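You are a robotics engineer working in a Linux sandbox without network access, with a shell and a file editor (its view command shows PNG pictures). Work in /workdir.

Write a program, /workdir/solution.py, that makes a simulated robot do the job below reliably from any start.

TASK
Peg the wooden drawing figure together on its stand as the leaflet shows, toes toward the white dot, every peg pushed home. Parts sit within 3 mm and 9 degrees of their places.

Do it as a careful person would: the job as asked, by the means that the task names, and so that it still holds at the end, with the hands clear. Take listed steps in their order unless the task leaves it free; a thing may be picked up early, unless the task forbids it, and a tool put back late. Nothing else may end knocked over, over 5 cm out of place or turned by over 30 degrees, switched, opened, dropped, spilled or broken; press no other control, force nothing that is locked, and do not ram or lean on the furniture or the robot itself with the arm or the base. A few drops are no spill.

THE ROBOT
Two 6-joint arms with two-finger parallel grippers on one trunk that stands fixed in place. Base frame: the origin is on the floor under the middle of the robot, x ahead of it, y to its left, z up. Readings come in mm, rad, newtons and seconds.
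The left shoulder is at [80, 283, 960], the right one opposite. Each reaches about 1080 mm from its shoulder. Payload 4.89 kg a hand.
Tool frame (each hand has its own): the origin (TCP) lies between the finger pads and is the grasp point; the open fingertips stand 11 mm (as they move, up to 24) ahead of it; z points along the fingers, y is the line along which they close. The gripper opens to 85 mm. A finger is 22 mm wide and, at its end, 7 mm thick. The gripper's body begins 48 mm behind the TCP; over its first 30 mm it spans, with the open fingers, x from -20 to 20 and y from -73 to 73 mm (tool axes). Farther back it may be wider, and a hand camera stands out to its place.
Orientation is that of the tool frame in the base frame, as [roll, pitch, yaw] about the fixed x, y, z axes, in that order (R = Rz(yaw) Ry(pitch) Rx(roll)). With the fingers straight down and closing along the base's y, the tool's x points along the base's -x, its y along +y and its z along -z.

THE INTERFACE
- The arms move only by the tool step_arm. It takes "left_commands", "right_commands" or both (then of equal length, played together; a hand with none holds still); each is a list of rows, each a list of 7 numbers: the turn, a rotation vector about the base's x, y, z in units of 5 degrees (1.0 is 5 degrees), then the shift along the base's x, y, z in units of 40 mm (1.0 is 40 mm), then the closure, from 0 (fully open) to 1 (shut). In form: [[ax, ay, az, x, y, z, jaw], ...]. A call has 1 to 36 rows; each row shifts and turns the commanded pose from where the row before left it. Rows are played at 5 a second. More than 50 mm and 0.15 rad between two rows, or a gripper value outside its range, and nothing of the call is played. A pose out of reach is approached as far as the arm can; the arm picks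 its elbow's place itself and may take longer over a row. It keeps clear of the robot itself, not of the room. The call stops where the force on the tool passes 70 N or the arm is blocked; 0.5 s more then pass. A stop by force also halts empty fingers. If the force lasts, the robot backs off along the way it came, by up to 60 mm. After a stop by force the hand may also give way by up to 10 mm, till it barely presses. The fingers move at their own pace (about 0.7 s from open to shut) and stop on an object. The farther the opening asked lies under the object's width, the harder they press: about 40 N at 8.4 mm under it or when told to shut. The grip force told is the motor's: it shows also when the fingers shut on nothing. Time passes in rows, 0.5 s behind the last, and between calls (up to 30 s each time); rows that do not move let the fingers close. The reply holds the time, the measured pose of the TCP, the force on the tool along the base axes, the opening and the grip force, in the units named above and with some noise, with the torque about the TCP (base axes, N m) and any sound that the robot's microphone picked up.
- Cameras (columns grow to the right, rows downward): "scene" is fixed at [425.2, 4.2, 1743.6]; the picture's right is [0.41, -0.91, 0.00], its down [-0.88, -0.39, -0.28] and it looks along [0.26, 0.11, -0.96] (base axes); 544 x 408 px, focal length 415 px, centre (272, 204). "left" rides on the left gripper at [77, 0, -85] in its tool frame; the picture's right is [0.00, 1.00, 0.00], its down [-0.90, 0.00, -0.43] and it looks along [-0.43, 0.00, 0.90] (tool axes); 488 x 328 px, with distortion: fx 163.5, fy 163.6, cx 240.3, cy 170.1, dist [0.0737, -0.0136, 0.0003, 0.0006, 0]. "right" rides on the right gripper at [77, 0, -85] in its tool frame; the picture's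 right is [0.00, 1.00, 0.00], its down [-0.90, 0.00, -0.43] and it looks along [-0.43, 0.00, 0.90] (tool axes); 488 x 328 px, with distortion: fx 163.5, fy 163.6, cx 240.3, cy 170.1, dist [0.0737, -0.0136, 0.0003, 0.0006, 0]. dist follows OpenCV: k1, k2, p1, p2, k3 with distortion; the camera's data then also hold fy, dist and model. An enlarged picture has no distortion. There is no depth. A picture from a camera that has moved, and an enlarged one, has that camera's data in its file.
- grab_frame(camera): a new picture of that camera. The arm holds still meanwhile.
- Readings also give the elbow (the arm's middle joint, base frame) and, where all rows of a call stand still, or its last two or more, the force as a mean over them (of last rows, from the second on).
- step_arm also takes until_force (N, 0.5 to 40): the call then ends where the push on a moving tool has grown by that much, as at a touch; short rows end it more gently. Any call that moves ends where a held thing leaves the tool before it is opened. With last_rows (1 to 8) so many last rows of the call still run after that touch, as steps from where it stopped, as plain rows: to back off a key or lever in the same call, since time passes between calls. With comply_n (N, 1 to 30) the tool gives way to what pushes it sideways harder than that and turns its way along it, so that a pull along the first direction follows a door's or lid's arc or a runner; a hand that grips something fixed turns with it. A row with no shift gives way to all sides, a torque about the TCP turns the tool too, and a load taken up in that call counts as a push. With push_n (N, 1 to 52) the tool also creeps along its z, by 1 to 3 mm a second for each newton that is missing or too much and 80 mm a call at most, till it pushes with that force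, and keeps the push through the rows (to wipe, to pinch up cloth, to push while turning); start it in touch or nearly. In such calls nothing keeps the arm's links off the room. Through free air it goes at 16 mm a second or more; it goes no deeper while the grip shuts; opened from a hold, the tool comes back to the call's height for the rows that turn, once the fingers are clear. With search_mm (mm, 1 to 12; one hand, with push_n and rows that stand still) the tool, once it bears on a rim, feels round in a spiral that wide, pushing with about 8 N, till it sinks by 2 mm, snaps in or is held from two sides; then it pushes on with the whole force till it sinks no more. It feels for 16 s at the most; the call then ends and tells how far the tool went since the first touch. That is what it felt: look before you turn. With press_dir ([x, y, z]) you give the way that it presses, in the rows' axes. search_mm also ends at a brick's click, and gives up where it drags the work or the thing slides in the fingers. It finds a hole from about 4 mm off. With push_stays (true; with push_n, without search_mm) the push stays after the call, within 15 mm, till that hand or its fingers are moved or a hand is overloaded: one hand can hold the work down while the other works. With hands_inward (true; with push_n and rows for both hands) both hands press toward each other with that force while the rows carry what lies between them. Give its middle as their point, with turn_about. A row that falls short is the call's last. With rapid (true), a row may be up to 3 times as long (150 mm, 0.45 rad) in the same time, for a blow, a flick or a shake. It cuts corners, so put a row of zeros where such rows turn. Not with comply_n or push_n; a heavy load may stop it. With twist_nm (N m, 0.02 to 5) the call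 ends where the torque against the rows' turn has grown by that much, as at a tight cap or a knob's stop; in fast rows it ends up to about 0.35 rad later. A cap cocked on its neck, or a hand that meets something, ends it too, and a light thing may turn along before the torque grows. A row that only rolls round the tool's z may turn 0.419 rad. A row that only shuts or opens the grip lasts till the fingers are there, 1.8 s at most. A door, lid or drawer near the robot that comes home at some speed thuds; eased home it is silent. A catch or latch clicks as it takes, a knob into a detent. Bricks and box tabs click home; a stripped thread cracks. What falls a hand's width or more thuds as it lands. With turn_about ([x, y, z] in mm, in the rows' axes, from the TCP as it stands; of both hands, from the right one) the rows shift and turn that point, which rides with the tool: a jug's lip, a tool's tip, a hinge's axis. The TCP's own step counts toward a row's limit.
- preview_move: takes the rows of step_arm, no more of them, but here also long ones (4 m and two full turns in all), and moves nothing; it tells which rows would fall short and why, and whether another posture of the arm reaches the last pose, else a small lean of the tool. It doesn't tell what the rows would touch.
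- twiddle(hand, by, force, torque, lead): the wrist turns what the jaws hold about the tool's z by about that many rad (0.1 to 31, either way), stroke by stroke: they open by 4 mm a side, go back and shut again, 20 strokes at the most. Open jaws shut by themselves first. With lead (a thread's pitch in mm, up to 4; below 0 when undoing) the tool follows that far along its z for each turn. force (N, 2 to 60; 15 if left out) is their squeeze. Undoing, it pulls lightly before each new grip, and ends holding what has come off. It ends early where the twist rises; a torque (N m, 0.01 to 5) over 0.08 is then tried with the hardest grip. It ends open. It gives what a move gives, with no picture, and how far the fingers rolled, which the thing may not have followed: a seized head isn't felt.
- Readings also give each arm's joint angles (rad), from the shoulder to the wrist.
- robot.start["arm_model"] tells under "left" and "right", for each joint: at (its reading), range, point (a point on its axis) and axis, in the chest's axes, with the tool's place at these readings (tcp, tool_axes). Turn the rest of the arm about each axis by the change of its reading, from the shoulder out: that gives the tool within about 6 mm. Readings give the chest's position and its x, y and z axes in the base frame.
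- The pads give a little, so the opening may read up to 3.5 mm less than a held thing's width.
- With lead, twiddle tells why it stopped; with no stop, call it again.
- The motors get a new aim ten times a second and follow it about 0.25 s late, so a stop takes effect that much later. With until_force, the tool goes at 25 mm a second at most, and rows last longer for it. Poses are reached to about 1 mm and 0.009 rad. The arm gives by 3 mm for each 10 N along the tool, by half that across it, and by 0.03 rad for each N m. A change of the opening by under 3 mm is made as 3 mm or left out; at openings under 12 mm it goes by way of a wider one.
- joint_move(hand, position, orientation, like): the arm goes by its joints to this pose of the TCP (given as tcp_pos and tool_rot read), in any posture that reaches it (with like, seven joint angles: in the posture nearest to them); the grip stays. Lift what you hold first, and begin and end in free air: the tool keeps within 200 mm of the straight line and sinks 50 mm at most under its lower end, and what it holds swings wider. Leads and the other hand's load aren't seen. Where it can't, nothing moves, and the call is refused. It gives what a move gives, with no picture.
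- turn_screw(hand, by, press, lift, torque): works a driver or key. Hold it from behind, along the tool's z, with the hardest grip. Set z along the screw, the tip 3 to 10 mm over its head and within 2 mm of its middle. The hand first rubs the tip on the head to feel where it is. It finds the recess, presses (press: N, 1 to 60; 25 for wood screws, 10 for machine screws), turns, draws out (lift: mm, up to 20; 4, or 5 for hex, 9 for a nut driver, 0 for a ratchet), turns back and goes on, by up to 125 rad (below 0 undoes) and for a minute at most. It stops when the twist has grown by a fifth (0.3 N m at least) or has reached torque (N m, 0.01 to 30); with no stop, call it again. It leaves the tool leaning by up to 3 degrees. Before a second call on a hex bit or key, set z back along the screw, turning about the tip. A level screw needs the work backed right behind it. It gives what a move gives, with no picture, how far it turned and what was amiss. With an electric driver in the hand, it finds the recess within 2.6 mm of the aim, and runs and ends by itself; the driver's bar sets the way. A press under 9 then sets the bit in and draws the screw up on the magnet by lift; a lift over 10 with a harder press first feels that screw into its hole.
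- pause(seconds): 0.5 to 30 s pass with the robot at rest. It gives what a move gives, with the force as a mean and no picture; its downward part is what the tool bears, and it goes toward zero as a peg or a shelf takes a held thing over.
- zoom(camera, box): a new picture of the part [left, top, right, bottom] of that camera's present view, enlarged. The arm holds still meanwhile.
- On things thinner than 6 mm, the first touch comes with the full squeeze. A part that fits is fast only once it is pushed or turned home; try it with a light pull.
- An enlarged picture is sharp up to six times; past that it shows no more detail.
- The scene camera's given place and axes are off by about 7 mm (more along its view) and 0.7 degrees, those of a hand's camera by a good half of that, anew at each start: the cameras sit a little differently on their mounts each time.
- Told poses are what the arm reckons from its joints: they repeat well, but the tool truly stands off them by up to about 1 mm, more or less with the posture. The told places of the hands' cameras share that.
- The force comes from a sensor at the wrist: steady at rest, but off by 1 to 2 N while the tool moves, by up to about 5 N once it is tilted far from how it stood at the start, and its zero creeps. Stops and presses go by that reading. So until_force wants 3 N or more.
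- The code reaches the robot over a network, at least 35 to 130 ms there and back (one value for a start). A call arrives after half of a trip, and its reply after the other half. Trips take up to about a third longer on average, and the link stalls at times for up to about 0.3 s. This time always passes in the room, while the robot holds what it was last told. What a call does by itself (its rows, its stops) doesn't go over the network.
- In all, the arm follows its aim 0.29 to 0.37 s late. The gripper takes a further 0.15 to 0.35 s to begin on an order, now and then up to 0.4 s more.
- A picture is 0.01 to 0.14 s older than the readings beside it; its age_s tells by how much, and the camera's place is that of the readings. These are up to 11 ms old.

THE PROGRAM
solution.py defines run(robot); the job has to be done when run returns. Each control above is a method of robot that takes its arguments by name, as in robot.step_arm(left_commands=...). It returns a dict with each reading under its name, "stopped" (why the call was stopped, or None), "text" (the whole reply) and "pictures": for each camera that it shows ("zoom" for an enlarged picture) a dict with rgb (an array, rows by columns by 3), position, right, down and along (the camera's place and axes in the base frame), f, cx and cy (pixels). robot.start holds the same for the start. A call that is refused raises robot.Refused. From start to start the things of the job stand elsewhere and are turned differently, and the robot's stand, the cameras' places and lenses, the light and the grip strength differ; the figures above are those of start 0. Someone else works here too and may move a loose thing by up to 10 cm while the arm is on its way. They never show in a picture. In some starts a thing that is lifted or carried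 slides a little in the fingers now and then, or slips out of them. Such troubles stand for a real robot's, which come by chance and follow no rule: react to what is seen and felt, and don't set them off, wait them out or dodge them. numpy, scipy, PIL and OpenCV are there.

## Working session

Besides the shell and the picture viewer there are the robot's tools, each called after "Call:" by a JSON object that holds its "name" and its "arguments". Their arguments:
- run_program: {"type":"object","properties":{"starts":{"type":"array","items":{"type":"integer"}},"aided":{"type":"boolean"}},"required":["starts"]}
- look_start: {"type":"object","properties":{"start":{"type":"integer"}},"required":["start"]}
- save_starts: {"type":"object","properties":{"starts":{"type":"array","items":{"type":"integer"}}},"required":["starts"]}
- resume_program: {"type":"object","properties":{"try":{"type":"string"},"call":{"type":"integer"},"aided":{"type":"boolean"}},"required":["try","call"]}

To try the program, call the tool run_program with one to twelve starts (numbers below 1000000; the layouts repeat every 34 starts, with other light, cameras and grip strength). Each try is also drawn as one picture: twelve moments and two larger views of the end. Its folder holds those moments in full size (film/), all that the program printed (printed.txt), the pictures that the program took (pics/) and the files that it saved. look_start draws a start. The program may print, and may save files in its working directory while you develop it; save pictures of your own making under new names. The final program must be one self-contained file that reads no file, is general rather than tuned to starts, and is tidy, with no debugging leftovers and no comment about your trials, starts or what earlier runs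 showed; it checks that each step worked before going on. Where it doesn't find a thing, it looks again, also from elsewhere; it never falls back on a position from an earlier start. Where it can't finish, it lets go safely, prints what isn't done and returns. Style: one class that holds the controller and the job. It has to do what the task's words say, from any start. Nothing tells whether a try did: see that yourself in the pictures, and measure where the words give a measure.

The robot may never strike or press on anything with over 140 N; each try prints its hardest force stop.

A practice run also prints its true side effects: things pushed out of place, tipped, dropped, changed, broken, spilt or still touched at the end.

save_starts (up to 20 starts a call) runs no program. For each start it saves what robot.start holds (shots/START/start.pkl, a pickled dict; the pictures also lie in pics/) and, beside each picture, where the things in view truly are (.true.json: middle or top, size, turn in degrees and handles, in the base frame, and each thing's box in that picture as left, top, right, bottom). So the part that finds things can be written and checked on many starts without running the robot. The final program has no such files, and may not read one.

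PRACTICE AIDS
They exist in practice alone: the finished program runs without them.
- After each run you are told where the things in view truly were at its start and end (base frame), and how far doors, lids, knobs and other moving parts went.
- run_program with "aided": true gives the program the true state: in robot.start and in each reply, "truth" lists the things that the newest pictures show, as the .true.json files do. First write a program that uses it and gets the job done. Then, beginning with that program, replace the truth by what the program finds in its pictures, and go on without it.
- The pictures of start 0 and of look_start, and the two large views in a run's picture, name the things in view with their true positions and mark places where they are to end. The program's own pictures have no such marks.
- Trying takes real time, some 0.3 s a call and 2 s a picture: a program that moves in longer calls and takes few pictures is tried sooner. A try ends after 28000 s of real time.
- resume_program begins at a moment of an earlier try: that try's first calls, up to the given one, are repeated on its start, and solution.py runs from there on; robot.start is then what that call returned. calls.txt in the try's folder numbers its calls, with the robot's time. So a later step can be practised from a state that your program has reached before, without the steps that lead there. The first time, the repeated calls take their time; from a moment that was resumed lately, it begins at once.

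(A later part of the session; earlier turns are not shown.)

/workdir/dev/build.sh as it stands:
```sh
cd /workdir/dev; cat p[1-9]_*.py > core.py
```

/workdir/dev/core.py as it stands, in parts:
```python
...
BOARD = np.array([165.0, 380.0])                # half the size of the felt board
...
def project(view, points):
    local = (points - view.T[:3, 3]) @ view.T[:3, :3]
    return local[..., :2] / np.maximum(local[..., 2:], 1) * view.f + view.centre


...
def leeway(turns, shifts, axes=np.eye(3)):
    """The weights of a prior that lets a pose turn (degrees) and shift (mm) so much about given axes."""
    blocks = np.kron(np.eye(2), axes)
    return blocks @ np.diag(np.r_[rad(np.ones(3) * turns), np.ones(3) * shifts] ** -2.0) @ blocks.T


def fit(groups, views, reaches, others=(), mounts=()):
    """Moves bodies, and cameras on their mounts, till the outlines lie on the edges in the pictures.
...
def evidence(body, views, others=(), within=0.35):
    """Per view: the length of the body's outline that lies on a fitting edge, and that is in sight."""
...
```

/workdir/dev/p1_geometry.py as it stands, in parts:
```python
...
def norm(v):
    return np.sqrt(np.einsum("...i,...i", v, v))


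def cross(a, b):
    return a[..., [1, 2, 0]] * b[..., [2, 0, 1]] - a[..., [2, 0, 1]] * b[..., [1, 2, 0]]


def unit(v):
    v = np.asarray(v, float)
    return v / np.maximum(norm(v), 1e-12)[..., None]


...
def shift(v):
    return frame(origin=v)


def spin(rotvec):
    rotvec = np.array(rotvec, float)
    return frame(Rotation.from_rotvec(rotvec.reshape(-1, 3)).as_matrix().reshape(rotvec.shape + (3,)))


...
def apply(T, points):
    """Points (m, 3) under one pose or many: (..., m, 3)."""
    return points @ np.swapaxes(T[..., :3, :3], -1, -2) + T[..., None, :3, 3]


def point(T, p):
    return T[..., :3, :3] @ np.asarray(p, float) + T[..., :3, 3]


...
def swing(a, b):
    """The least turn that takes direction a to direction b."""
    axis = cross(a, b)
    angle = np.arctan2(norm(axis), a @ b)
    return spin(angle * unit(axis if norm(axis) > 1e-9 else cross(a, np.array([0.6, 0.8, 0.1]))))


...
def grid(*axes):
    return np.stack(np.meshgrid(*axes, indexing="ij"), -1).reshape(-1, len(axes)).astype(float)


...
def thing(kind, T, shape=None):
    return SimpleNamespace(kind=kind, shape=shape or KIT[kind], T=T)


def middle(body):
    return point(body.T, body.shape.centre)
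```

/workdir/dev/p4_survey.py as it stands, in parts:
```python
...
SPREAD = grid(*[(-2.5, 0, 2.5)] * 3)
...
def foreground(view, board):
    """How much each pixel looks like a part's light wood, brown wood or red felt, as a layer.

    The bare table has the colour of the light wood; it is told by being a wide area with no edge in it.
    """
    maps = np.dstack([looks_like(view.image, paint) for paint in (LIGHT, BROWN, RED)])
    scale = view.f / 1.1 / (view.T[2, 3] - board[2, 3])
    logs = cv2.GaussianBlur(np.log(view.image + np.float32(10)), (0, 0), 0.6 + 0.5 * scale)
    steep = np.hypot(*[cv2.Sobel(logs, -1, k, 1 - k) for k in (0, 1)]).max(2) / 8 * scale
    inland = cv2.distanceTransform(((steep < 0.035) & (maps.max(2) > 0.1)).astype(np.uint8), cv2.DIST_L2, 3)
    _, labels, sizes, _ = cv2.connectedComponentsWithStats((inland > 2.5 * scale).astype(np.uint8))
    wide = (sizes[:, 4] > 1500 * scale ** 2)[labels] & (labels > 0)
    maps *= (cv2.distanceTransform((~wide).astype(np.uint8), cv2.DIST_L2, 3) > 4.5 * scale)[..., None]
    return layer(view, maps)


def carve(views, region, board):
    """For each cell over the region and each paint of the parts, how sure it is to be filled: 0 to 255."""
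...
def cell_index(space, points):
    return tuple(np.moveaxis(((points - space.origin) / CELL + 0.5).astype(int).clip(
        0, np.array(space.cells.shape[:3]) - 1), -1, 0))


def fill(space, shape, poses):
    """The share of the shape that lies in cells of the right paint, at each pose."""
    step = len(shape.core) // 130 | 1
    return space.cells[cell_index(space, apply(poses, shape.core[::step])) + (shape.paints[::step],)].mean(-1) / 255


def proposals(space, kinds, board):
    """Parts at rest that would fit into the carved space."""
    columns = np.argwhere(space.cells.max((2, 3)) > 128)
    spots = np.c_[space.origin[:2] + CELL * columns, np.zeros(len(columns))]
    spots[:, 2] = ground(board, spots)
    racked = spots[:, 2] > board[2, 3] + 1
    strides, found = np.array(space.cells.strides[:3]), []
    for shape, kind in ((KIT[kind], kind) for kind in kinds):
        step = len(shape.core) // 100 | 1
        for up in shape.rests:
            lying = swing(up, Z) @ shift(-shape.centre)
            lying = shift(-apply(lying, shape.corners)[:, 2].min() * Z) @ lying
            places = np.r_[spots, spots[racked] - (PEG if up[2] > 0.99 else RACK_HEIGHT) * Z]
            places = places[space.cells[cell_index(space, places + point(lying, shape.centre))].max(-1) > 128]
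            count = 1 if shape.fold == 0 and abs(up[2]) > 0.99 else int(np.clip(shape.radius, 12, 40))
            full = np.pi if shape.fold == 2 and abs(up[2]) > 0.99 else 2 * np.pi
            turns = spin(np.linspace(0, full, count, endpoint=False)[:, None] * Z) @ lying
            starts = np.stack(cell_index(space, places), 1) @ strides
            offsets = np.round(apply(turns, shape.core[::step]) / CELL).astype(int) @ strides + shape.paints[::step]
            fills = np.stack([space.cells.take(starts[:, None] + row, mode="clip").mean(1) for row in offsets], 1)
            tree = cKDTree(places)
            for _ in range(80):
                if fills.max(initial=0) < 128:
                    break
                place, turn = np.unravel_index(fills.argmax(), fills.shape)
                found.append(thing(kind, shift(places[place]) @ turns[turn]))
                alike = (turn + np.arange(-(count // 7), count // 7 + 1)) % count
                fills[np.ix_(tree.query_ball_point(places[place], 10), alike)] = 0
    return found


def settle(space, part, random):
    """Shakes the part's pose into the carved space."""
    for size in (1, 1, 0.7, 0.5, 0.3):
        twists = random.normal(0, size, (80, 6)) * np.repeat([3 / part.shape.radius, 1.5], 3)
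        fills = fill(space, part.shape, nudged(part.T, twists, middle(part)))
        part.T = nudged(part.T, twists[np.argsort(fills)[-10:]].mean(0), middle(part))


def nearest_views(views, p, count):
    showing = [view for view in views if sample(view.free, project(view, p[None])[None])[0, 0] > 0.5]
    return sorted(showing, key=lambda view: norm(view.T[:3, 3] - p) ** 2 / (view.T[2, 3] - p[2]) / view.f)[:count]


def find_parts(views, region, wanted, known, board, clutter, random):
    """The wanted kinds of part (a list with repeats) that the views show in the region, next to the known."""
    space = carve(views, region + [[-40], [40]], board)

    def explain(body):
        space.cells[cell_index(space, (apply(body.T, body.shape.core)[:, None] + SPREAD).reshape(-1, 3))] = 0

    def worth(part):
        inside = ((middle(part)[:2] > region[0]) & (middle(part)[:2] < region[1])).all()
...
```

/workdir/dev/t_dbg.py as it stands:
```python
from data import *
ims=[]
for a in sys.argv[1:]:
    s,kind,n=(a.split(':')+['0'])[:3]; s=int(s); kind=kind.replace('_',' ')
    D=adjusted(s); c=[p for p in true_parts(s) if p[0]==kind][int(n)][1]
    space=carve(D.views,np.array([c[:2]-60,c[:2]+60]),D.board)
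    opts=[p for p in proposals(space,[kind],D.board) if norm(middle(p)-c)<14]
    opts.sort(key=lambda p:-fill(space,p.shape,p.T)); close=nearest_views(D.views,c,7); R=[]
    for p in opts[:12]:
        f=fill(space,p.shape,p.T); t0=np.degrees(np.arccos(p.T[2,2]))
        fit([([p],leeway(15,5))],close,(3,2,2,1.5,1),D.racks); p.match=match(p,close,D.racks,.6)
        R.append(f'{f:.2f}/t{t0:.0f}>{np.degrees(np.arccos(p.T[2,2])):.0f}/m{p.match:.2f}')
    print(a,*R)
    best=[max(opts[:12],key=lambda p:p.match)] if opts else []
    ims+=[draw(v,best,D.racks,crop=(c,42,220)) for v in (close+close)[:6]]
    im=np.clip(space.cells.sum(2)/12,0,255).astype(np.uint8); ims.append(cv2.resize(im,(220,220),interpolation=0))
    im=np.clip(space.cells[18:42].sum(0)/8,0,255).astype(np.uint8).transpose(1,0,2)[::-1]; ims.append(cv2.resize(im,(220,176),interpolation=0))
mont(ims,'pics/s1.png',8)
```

View /workdir/pics/s1.png

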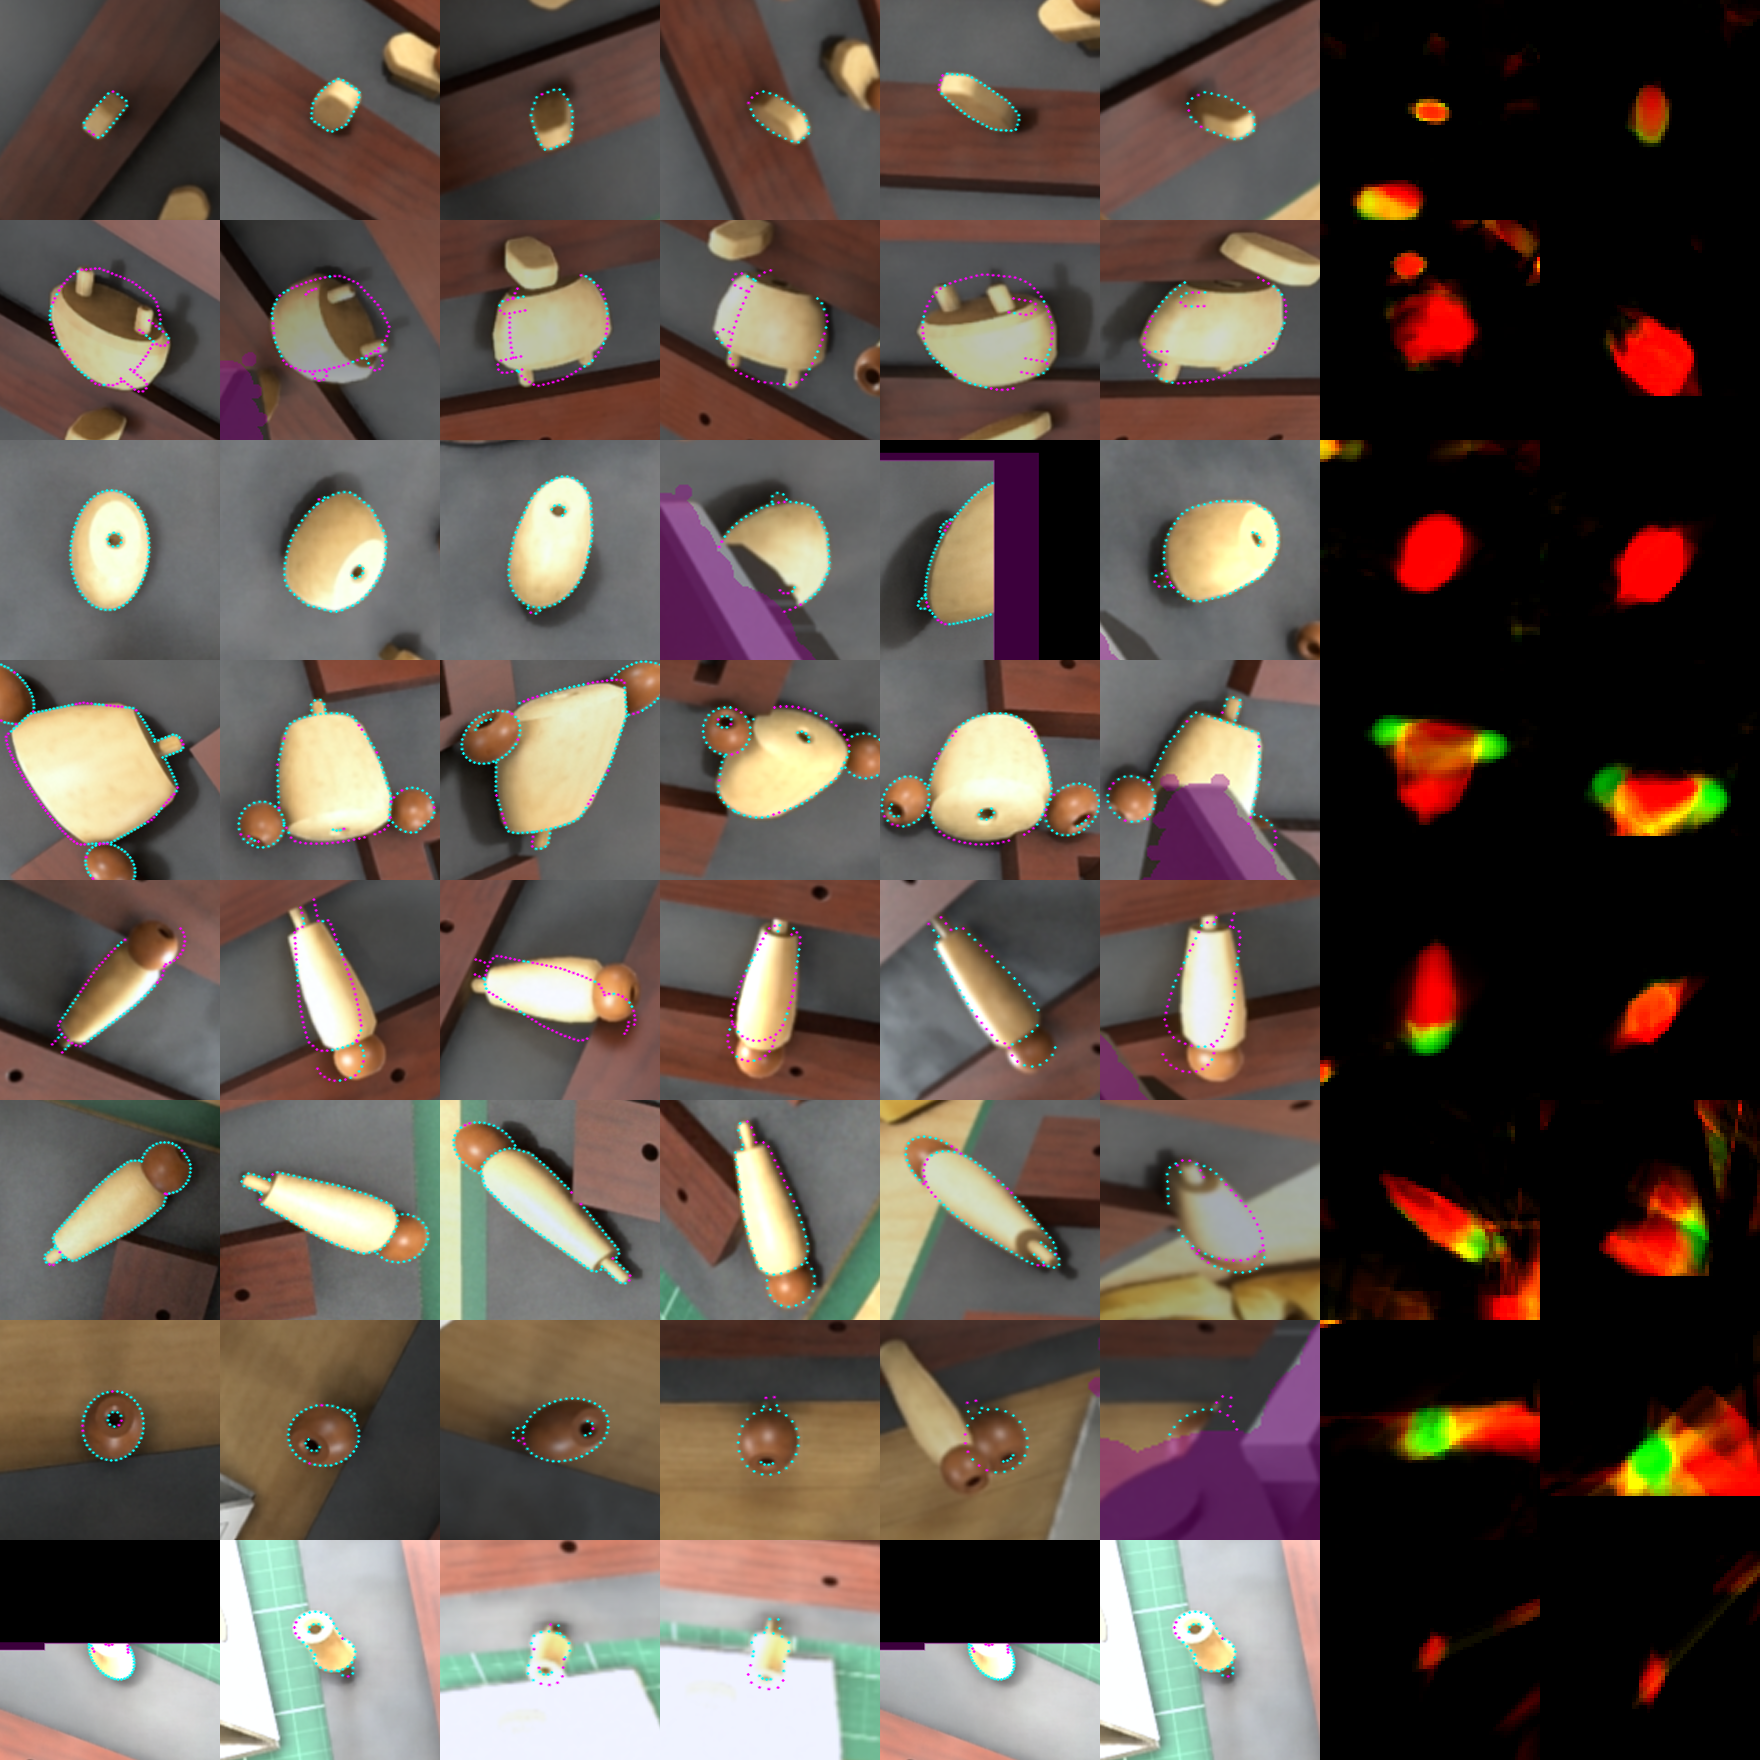

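```bash
cd /workdir && python - <<'E'
p='dev/p4_survey.py'; s=open(p).read()
s=s.replace('''    _, labels, sizes, _ = cv2.connectedComponentsWithStats((inland''','''    rim = project(view, apply(board, grid(*[np.linspace(3 - half, half - 3, 30) for half in BOARD], [0])))
    cv2.fillConvexPoly(inland, cv2.convexHull(rim.clip(-2e4, 2e4).astype(np.int32)), 0)
    _, labels, sizes, _ = cv2.connectedComponentsWithStats((inland''')
s=s.replace("1500 * scale ** 2","2500 * scale ** 2")
s=s.replace('''        for up in shape.rests:
            lying = swing(up, Z) @ shift(-shape.centre)
''','''        leaning = [point(spin(lean * unit(cross(up, Z))), up) for up in shape.rests for lean in (-0.25, 0.25)
                   if abs(up[2]) < 0.3 and shape.radius > 24]
        for way, up in enumerate(shape.rests + leaning):
            lying = swing(up, Z) @ shift(-shape.centre)
''')
s=s.replace('''                found.append(thing(kind, shift(places[place]) @ turns[turn]))
                alike = (turn + np.arange(-(count // 7), count // 7 + 1)) % count
''','''                found.append(thing(kind, shift(places[place]) @ turns[turn]))
                found[-1].way = (kind, way)
                alike = (turn + np.arange(-(count // 10), count // 10 + 1)) % count
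''').replace("int(np.clip(shape.radius, 12, 40))","int(np.clip(shape.radius, 18, 40))")
a=s.index('def find_parts')
s=s[:a]+'''def best_rival(rivals, views, others):
    """Of several guesses at one place, the one that the views bear out best, fitted to them; or None."""
    for keep, count, reaches in ((6, 4, (3, 2)), (1, 7, (2, 1.5, 1))):
        for part in rivals:
            fit([([part], leeway(15, 5))], views[:count], reaches, others)
            met, length = evidence(part, views[:count], others, 0.6).sum(0)
            part.match, part.score = met / (length + 5), met - 1.2 * (length - met)
        rivals = sorted((part for part in rivals if part.match > 0.3), key=lambda part: -part.score)[:keep]
    return rivals[0] if rivals and rivals[0].match > 0.5 else None


def find_parts(views, region, wanted, known, board, clutter, random):
    """The wanted kinds of part (a list with repeats) that the views show in the region, next to the known."""
    space, found = carve(views, region + [[-40], [40]], board), []

    def explain(body):
        space.cells[cell_index(space, (apply(body.T, body.shape.core)[:, None] + SPREAD).reshape(-1, 3))] = 0

    def worth(part):
        inside = ((middle(part)[:2] > region[0]) & (middle(part)[:2] < region[1])).all()
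        return inside * (fill(space, part.shape, part.T) - 0.45) * part.shape.volume ** 0.5

    def missing():
        sure = [part.kind for part in found if part.match > 0.6]
        return [kind for kind in sorted(set(wanted)) if sure.count(kind) < wanted.count(kind)]

    for body in known:
        if body.kind != "rack":
            explain(body)
    space.cells[cell_index(space, (clutter[:, None] + 2 * grid(*[range(-4, 5)] * 2, [0])).reshape(-1, 3))[:2]] = 0
    for _ in range(3):
        options, before, misses = proposals(space, missing(), board), len(found), 0
        centres, worths = np.reshape([middle(part) for part in options], (-1, 3)), np.array([*map(worth, options)])
        while misses < 14:
            needed = worths * np.isin([part.kind for part in options], missing())
            if not (needed > 0).any():
                break
            centre = centres[needed.argmax()]
            near = np.flatnonzero((norm(centres - centre) < 12) & (worths > 0.35 * needed.max()))
            rivals = [options[k] for k in near[np.argsort(-worths[near])]]
            ranks = [sum(one.way == part.way for one in rivals[:k]) for k, part in enumerate(rivals)]
            rivals = [rivals[k] for k in np.argsort(ranks, kind="stable")[:36]]
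            worths[near] = 0
            for part in rivals[:3]:
                rivals.append(thing(part.kind, part.T))
                settle(space, rivals[-1], random)
            part = best_rival(rivals, nearest_views(views, centre, 7), known + found)
            if part is None:
                misses += 1
                continue
            found.append(part)
            explain(part)
            for k in np.flatnonzero((norm(centres - centre) < 80) & (worths > 0)):
                worths[k] = worth(options[k])
        if len(found) == before:
            break
    return [part for kind in sorted(set(wanted)) for part in sorted(
        (part for part in found if part.kind == kind), key=lambda part: -part.match)[:wanted.count(kind)]], found


'''
open(p,'w').write(s)
E
sh dev/build.sh; sed -i 's/np.arccos(p.T\[2,2\])/np.arccos(np.clip(p.T[2,2],-1,1))/g' dev/t_find.py dev/t_dbg.py
(python dev/t_find.py 0 1 2 3 4 5 7 8 9 > /tmp/a.txt 2>&1 & python dev/t_find.py 10 11 12 13 14 15 16 18 19 > /tmp/b.txt 2>&1; wait); cat /tmp/a.txt /tmp/b.txt
```

```text
0 18s 17 low [('hand', 0.52), ('thigh', 0.71), ('chest', 0.78)] extra [] BAD hand [690. 385. 758.] t0: d[ 254.97 -529.91  -23.33] t90 m0.52
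1 14s 18 low [('upper arm', 0.76), ('thigh', 0.79), ('chest', 0.79)] extra []
2 15s 17 low [('beret', 0.78), ('chest', 0.78), ('foot', 0.81)] extra []
3 16s 18 low [('chest', 0.75), ('waist', 0.76), ('forearm', 0.82)] extra []
4 11s 16 low [('beret', 0.69), ('chest', 0.77), ('foot', 0.81)] extra [] NO hand [740. 335. 758.] t0
5 13s 16 low [('chest', 0.68), ('foot', 0.71), ('forearm', 0.76)] extra [] NO hand [690. 235. 758.] t0
7 14s 15 low [('beret', 0.72), ('chest', 0.72), ('thigh', 0.72)] extra [] BAD foot [589. 110. 738.] t90: d[139.92 213.35  15.58] t1 m0.78 NO hand [690. 335. 758.] t0
8 13s 16 low [('chest', 0.69), ('waist', 0.69), ('thigh', 0.73)] extra [] NO hand [690. 235. 758.] t0
9 15s 15 low [('foot', 0.69), ('forearm', 0.72), ('chest', 0.72)] extra [] NO pelvis [727. 397. 752.] t101 NO hand [690. 385. 758.] t0
10 18s 18 low [('chest', 0.74), ('forearm', 0.8), ('forearm', 0.81)] extra []
11 17s 16 low [('beret', 0.64), ('chest', 0.74), ('head', 0.76)] extra [] NO hand [740. 385. 758.] t0
12 17s 18 low [('beret', 0.65), ('chest', 0.75), ('forearm', 0.79)] extra []
13 21s 14 low [('waist', 0.57), ('shin', 0.7), ('foot', 0.73)] extra [] NO pelvis [889.  85. 758.] t4 NO neck [979. 163. 750.] t0 NO hand [740. 185. 758.] t0
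14 13s 16 low [('chest', 0.74), ('forearm', 0.81), ('beret', 0.82)] extra [] NO hand [740. 185. 758.] t0
15 16s 17 low [('chest', 0.66), ('forearm', 0.72), ('upper arm', 0.74)] extra [] NO neck [791. 324. 745.] t94
16 15s 15 low [('chest', 0.72), ('thigh', 0.74), ('waist', 0.75)] extra [] BAD thigh [851. 349. 747.] t86: d[-261.63 -744.53   -8.33] t86 m0.74 NO hand [690. 235. 758.] t0
18 20s 18 low [('chest', 0.74), ('forearm', 0.79), ('upper arm', 0.81)] extra []
19 20s 15 low [('chest', 0.77), ('foot', 0.78), ('thigh', 0.8)] extra [] NO neck [891.  -5. 750.] t0 NO hand [690. 235. 758.] t0
```

```bash
cd /workdir && ls dev && wc -l dev/p*.py && cat dev/p1_geometry.py
```

```text
__pycache__
build.sh
cal1.npy
core.py
data.py
debug.py
fitparts.py
fitshape.py
kin.py
lib.py
p1_geometry.py
p2_arm.py
p3_vision.py
p4_survey.py
p5_robot.py
t_ba.py
t_dbg.py
t_find.py
t_grip.py
v1.py
v2.py
v3.py
v4.py
v5.py
v6.py
v7.py
v8.py
v9.py
  271 dev/p1_geometry.py
  101 dev/p2_arm.py
  278 dev/p3_vision.py
  238 dev/p4_survey.py
  330 dev/p5_robot.py
 1218 total
"""Pegs the wooden drawing figure together on its stand. Lengths are in mm, angles in rad."""
import itertools
from types import SimpleNamespace

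import cv2
import numpy as np
from scipy import ndimage
from scipy.spatial import ConvexHull, cKDTree
from scipy.spatial.transform import Rotation

X, Y, Z = np.eye(3)
rad = np.radians


# ---------------------------------------------------------------- poses (4 x 4 matrices)

def norm(v):
    return np.sqrt(np.einsum("...i,...i", v, v))


def cross(a, b):
    return a[..., [1, 2, 0]] * b[..., [2, 0, 1]] - a[..., [2, 0, 1]] * b[..., [1, 2, 0]]


def unit(v):
    v = np.asarray(v, float)
    return v / np.maximum(norm(v), 1e-12)[..., None]


def frame(axes=np.eye(3), origin=(0, 0, 0)):
    axes, origin = np.asarray(axes, float), np.asarray(origin, float)
    T = np.zeros(np.broadcast_shapes(axes.shape[:-2], origin.shape[:-1]) + (4, 4))
    T[..., :3, :3], T[..., :3, 3], T[..., 3, 3] = axes, origin, 1
    return T


def shift(v):
    return frame(origin=v)


def spin(rotvec):
    rotvec = np.array(rotvec, float)
    return frame(Rotation.from_rotvec(rotvec.reshape(-1, 3)).as_matrix().reshape(rotvec.shape + (3,)))


def inv(T):
    return np.linalg.inv(T)


def apply(T, points):
    """Points (m, 3) under one pose or many: (..., m, 3)."""
    return points @ np.swapaxes(T[..., :3, :3], -1, -2) + T[..., None, :3, 3]


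def point(T, p):
    return T[..., :3, :3] @ np.asarray(p, float) + T[..., :3, 3]


def turn_between(A, B):
    """The rotation vector, in base axes, that turns pose A into pose B."""
    return Rotation.from_matrix(B[..., :3, :3] @ np.swapaxes(A[..., :3, :3], -1, -2)).as_rotvec()


def nudged(T, twist, centre):
    """Pose T turned by twist[:3] about the point centre and shifted by twist[3:]."""
    return shift(centre + twist[..., 3:]) @ spin(twist[..., :3]) @ shift(-centre) @ T


def swing(a, b):
    """The least turn that takes direction a to direction b."""
    axis = cross(a, b)
    angle = np.arctan2(norm(axis), a @ b)
    return spin(angle * unit(axis if norm(axis) > 1e-9 else cross(a, np.array([0.6, 0.8, 0.1]))))


def angle_between(a, b):
    return np.arccos(np.clip((unit(a) * unit(b)).sum(-1), -1, 1))


def bearing(azimuth, elevation=0.0):
    azimuth, elevation = np.broadcast_arrays(azimuth, elevation)
    return np.stack([np.cos(azimuth) * np.cos(elevation), np.sin(azimuth) * np.cos(elevation),
                     np.sin(elevation)], -1)


def grid(*axes):
    return np.stack(np.meshgrid(*axes, indexing="ij"), -1).reshape(-1, len(axes)).astype(float)


def thinned(points, cell):
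    return points[np.unique(np.floor(points / cell).astype(int), axis=0, return_index=True)[1]]


# ---------------------------------------------------------------- the kit

LIGHT, BROWN, RED, MAHOGANY, WHITE, DARK = range(6)
PEG = 10.0                      # length of every peg
HIP = 12.5                      # half the distance between the legs
STAND_HEIGHT, BOARD_HEIGHT, RACK_HEIGHT = 20.0, 8.0, 12.0
BOARD = np.array([165.0, 380.0])                # half the size of the felt board
RACK_PLACES = grid((-89, 6, 101), (-235, 235), [RACK_HEIGHT])       # on the board
SHOULDERS = [shift([29.1 * s, 0, 38.4]) @ spin(rad(34) * s * Y) @ shift(7.2 * Z) for s in (-1, 1)]
CIRCLE = bearing(np.arange(32) * np.pi / 16)


def loft(*rings):
    """Points on level ellipses, each given as (height, radius) or (height, half x, half y)."""
    return np.concatenate([CIRCLE * [ring[1], ring[-1], 0] + ring[0] * Z for ring in rings])


def ball(height, radius, low, high):
    """A ball on the z axis, cut off flat at the heights low and high."""
    ends = np.arcsin(np.clip((np.array([low, high]) - height) / radius, -0.999, 0.999))
    return loft(*[(height + radius * np.sin(a), radius * np.cos(a)) for a in np.linspace(*ends, 11)])


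def rounded(corners, radius):
    return (corners[:, None] + radius * unit(grid(*[(-1, -0.4, 0.4, 1)] * 3))).reshape(-1, 3)


def solid(points, paint=LIGHT):
    """A convex piece of a thing."""
    hull = ConvexHull(points)
    points = points[hull.vertices]
    centre = (points.min(0) + points.max(0)) / 2
    return SimpleNamespace(points=points, paint=paint, facing=None, centre=centre,
                           radius=norm(points - centre).max(),
                           planes=np.unique(hull.equations.round(4), axis=0))


def mark(points, facing, paint, owner=0):
    """A flat convex patch on piece number owner; its rim shows from the side it is facing."""
    return SimpleNamespace(points=points, paint=paint, owner=owner,
                           facing=np.broadcast_to(facing, points.shape))


def hole(mouth, owner):
    """The bore of a peg hole, where it begins under the countersink."""
    return mark(apply(mouth, loft((-1.3, 2.52))), unit(Z - CIRCLE) @ mouth[:3, :3].T, DARK, owner)


def peg(x=0.0):
    return solid(loft((-PEG, 1.65), (1.2 - PEG, 2.55), (0, 2.55)) + x * X)


def depth_in(piece, points):
    return -(points @ piece.planes[:, :3].T + piece.planes[:, 3]).max(-1)


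def make_shape(pieces, fold=0, sockets=(), grips=(), cell=2.0):
    """fold: in how many turns about z the thing looks the same (0: round).

    grips: (middle of the grip, closing direction, width), in the thing's own axes.
    """
    solids = [piece for piece in pieces if piece.facing is None]
    corners = np.concatenate([piece.points for piece in solids])
    low, high = corners.min(0), corners.max(0)
    cells = grid(*[np.arange(-n, n + 1) * cell for n in np.ceil((high - low) / 2 / cell)]) + (low + high) / 2
    depths = np.stack([depth_in(piece, cells) for piece in solids])
    inside, nearest = depths.max(0) > 0, depths.argmax(0)
    skin = [thinned(corners, cell)]
    for k, piece in enumerate(solids):
        near = cells[(nearest == k) & (np.abs(depths[k]) < cell / 2)]
        plane = piece.planes[(near @ piece.planes[:, :3].T + piece.planes[:, 3]).argmax(1)]
        skin.append(near - plane[:, :3] * ((near * plane[:, :3]).sum(1) + plane[:, 3])[:, None])
    paints = np.array([piece.paint for piece in solids])[nearest[inside]]
    centre = cells[inside].mean(0)
    hull = ConvexHull(corners)
    return SimpleNamespace(
        pieces=pieces, fold=fold, sockets=list(sockets), grips=list(grips), centre=centre,
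        corners=corners[hull.vertices], skin=np.concatenate(skin), core=cells[inside], paints=paints,
        radius=norm(corners - centre).max(), volume=inside.sum() * cell ** 3,
        turns=spin(np.arange(fold or 24)[:, None] * Z * 2 * np.pi / (fold or 24)),
        rests=resting_ways(hull, centre, fold))


def resting_ways(hull, centre, fold):
    """The directions, in a thing's own axes, that can point up when it lies at rest; lowest first."""
    planes = hull.equations
    heights = -(planes[:, :3] @ centre + planes[:, 3])
    feet = centre + heights[:, None] * planes[:, :3]
    stable = (feet @ planes[:, :3].T + planes[:, 3]).max(1) < 0.005
    ways = []
    for up in -planes[stable, :3][np.argsort(heights[stable])]:
        if fold == 0:
            up = np.array([0, np.hypot(up[0], up[1]), up[2]])
        elif fold == 2 and up @ [0.3, 1, 0] < 0:
            up = up * [-1, -1, 1]
        if all(angle_between(up, known) > rad(17) for known in ways):
            ways.append(up)
    return ways


def limb(rings, joint, length, grips):
    """A turned limb with a peg below and a ball, given as (height, radius), on top."""
    mouth = shift(length * Z)
    pieces = [solid(loft(*rings)), solid(ball(*joint, rings[-1][0] - 1, length), BROWN), peg(), hole(mouth, 1)]
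    return make_shape(pieces, 0, [mouth], [(z * Z, Y, width) for z, width in grips])


def make_kit():
    def top(height):
        return shift(height * Z)

    def mirrored(rows):
        return np.array([(s * x, y, z) for x, y, z in rows for s in (-1, 1)], float)

    slots = [shift(s * HIP * X) for s in (-1, 1)]
    sole = rounded(mirrored([(x, y, z) for x, y in ((4.3, -5.5), (6.6, 19.2), (1.7, 23.6)) for z in (0, 6.7)]), 2.3)
    sole[:, 2] = np.maximum(sole[:, 2], 0)
    palm = mirrored([(x, y, z) for x, z in ((3.1, 2.1), (5.45, 10.1), (4.6, 18.1), (3.1, 23.9)) for y in (-1.95, 1.95)])
    return {
        "stand": make_shape(
            [solid(loft((-STAND_HEIGHT, 62), (-3.2, 62), (0, 57.9)), BROWN),
             mark(loft((0.2, 6.05)) + 48 * Y, Z, WHITE),
             *[mark(apply(slot, grid((-4.1, 4.1), (-5.1, 17.1), [0])), Z, DARK) for slot in slots]],
            1, slots, cell=4.0),
        "rack": make_shape([solid(grid((-20, 20), (-105, 105), (-RACK_HEIGHT, 0)), MAHOGANY)], 2, cell=4.0),
        "foot": make_shape(
            [solid(sole), solid(ball(14.45, 7.48, 8, 20), BROWN),
             solid(grid((-3.95, 3.95), (-4.8, 17), (-PEG, 0))), hole(top(20), 1)],
            1, [top(20)], [(9 * Y + 6 * Z, Y, 34), (9 * Y + 6 * Z, X, 18)]),
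        "shin": limb([(0, 5.1), (20.3, 7.4), (32.7, 8.1), (43.3, 6.75)], (49.4, 7.4), 55, [(33, 16.2), (24, 16.2)]),
        "thigh": limb([(0, 6.35), (26.5, 10.15), (36, 10.4), (42.5, 10.1), (46.6, 7.5)], (52.4, 9.1), 60,
                      [(36, 20.8), (28, 20.8)]),
        "pelvis": make_shape(
            [solid(loft((0, 19.3, 12.3), (3.8, 22.7, 14.55), (13.1, 22.2, 14.2), (24, 18.2, 11.65), (28, 14.25, 9.1))),
             peg(-HIP), peg(HIP), hole(top(28), 0)],
            2, [top(28)], [(10 * Z, Y, 29), (10 * Z, X, 45.4)]),
        "waist": make_shape(
            [solid(ball(8.8, 11.45, 0, 18), BROWN), peg(), hole(top(18), 0)],
            0, [top(18)], [(8.8 * Z, Y, 22.9)]),
        "chest": make_shape(
            [solid(loft((0, 13.45, 9), (15, 19.5, 13.1), (33, 21.6, 14.7), (44, 18.6, 12.5))),
             *[solid(apply(mouth, ball(-7.2, 8.45, -16, 0)), BROWN) for mouth in SHOULDERS],
             peg(), hole(top(44), 0), hole(SHOULDERS[0], 1), hole(SHOULDERS[1], 2)],
            2, [top(44), *SHOULDERS], [(30 * Z, Y, 29.4), (16 * Z, X, 43), (38.4 * Z, X, 75)]),
        "neck": make_shape(
            [solid(loft((0, 7.55), (4.3, 5.9))), solid(loft((4.3, 5.9), (14, 6.65))), peg(), hole(top(14), 1)],
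            0, [top(14)], [(11 * Z, Y, 13.3)]),
        "head": make_shape(
            [solid(loft((0, 5.6), (5, 9.6), (14.9, 12.6), (21.1, 13.1), (27.1, 11.9), (30, 9.1))),
             peg(), hole(top(30), 0)],
            0, [top(30)], [(19 * Z, Y, 26.2)]),
        "beret": make_shape(
            [solid(loft((0, 14.8), (2.4, 17.6), (6.7, 17.6), (10.6, 12.3)), RED),
             solid(loft((10.6, 2.15), (13.1, 1.65)), RED), peg()],
            0, [], [(4.5 * Z, Y, 35.2)]),
        "upper arm": limb([(0, 5.8), (13.9, 7.65), (24.8, 7.05), (32.7, 5.7)], (38.7, 6.6), 43,
                          [(16, 15.3), (23, 15)]),
        "forearm": limb([(0, 5.3), (10.5, 6.2), (18, 5.6), (25.1, 4.95)], (30.55, 5.87), 34,
                        [(12, 12.4), (21, 12.4)]),
        "hand": make_shape([solid(rounded(palm, 2.15)), peg()], 2, [], [(14 * Z, Y, 8.2), (11 * Z, X, 15.2)]),
    }


KIT = make_kit()
# The leaflet's steps: the part, how many of it, and the part that it is pegged into.
STEPS = [("foot", 2, "stand"), ("shin", 2, "foot"), ("thigh", 2, "shin"), ("pelvis", 1, "thigh"),
         ("waist", 1, "pelvis"), ("chest", 1, "waist"), ("neck", 1, "chest"), ("head", 1, "neck"),
         ("beret", 1, "head"), ("upper arm", 2, "chest"), ("forearm", 2, "upper arm"), ("hand", 2, "forearm")]


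def thing(kind, T, shape=None):
    return SimpleNamespace(kind=kind, shape=shape or KIT[kind], T=T)


def middle(body):
    return point(body.T, body.shape.centre)
```

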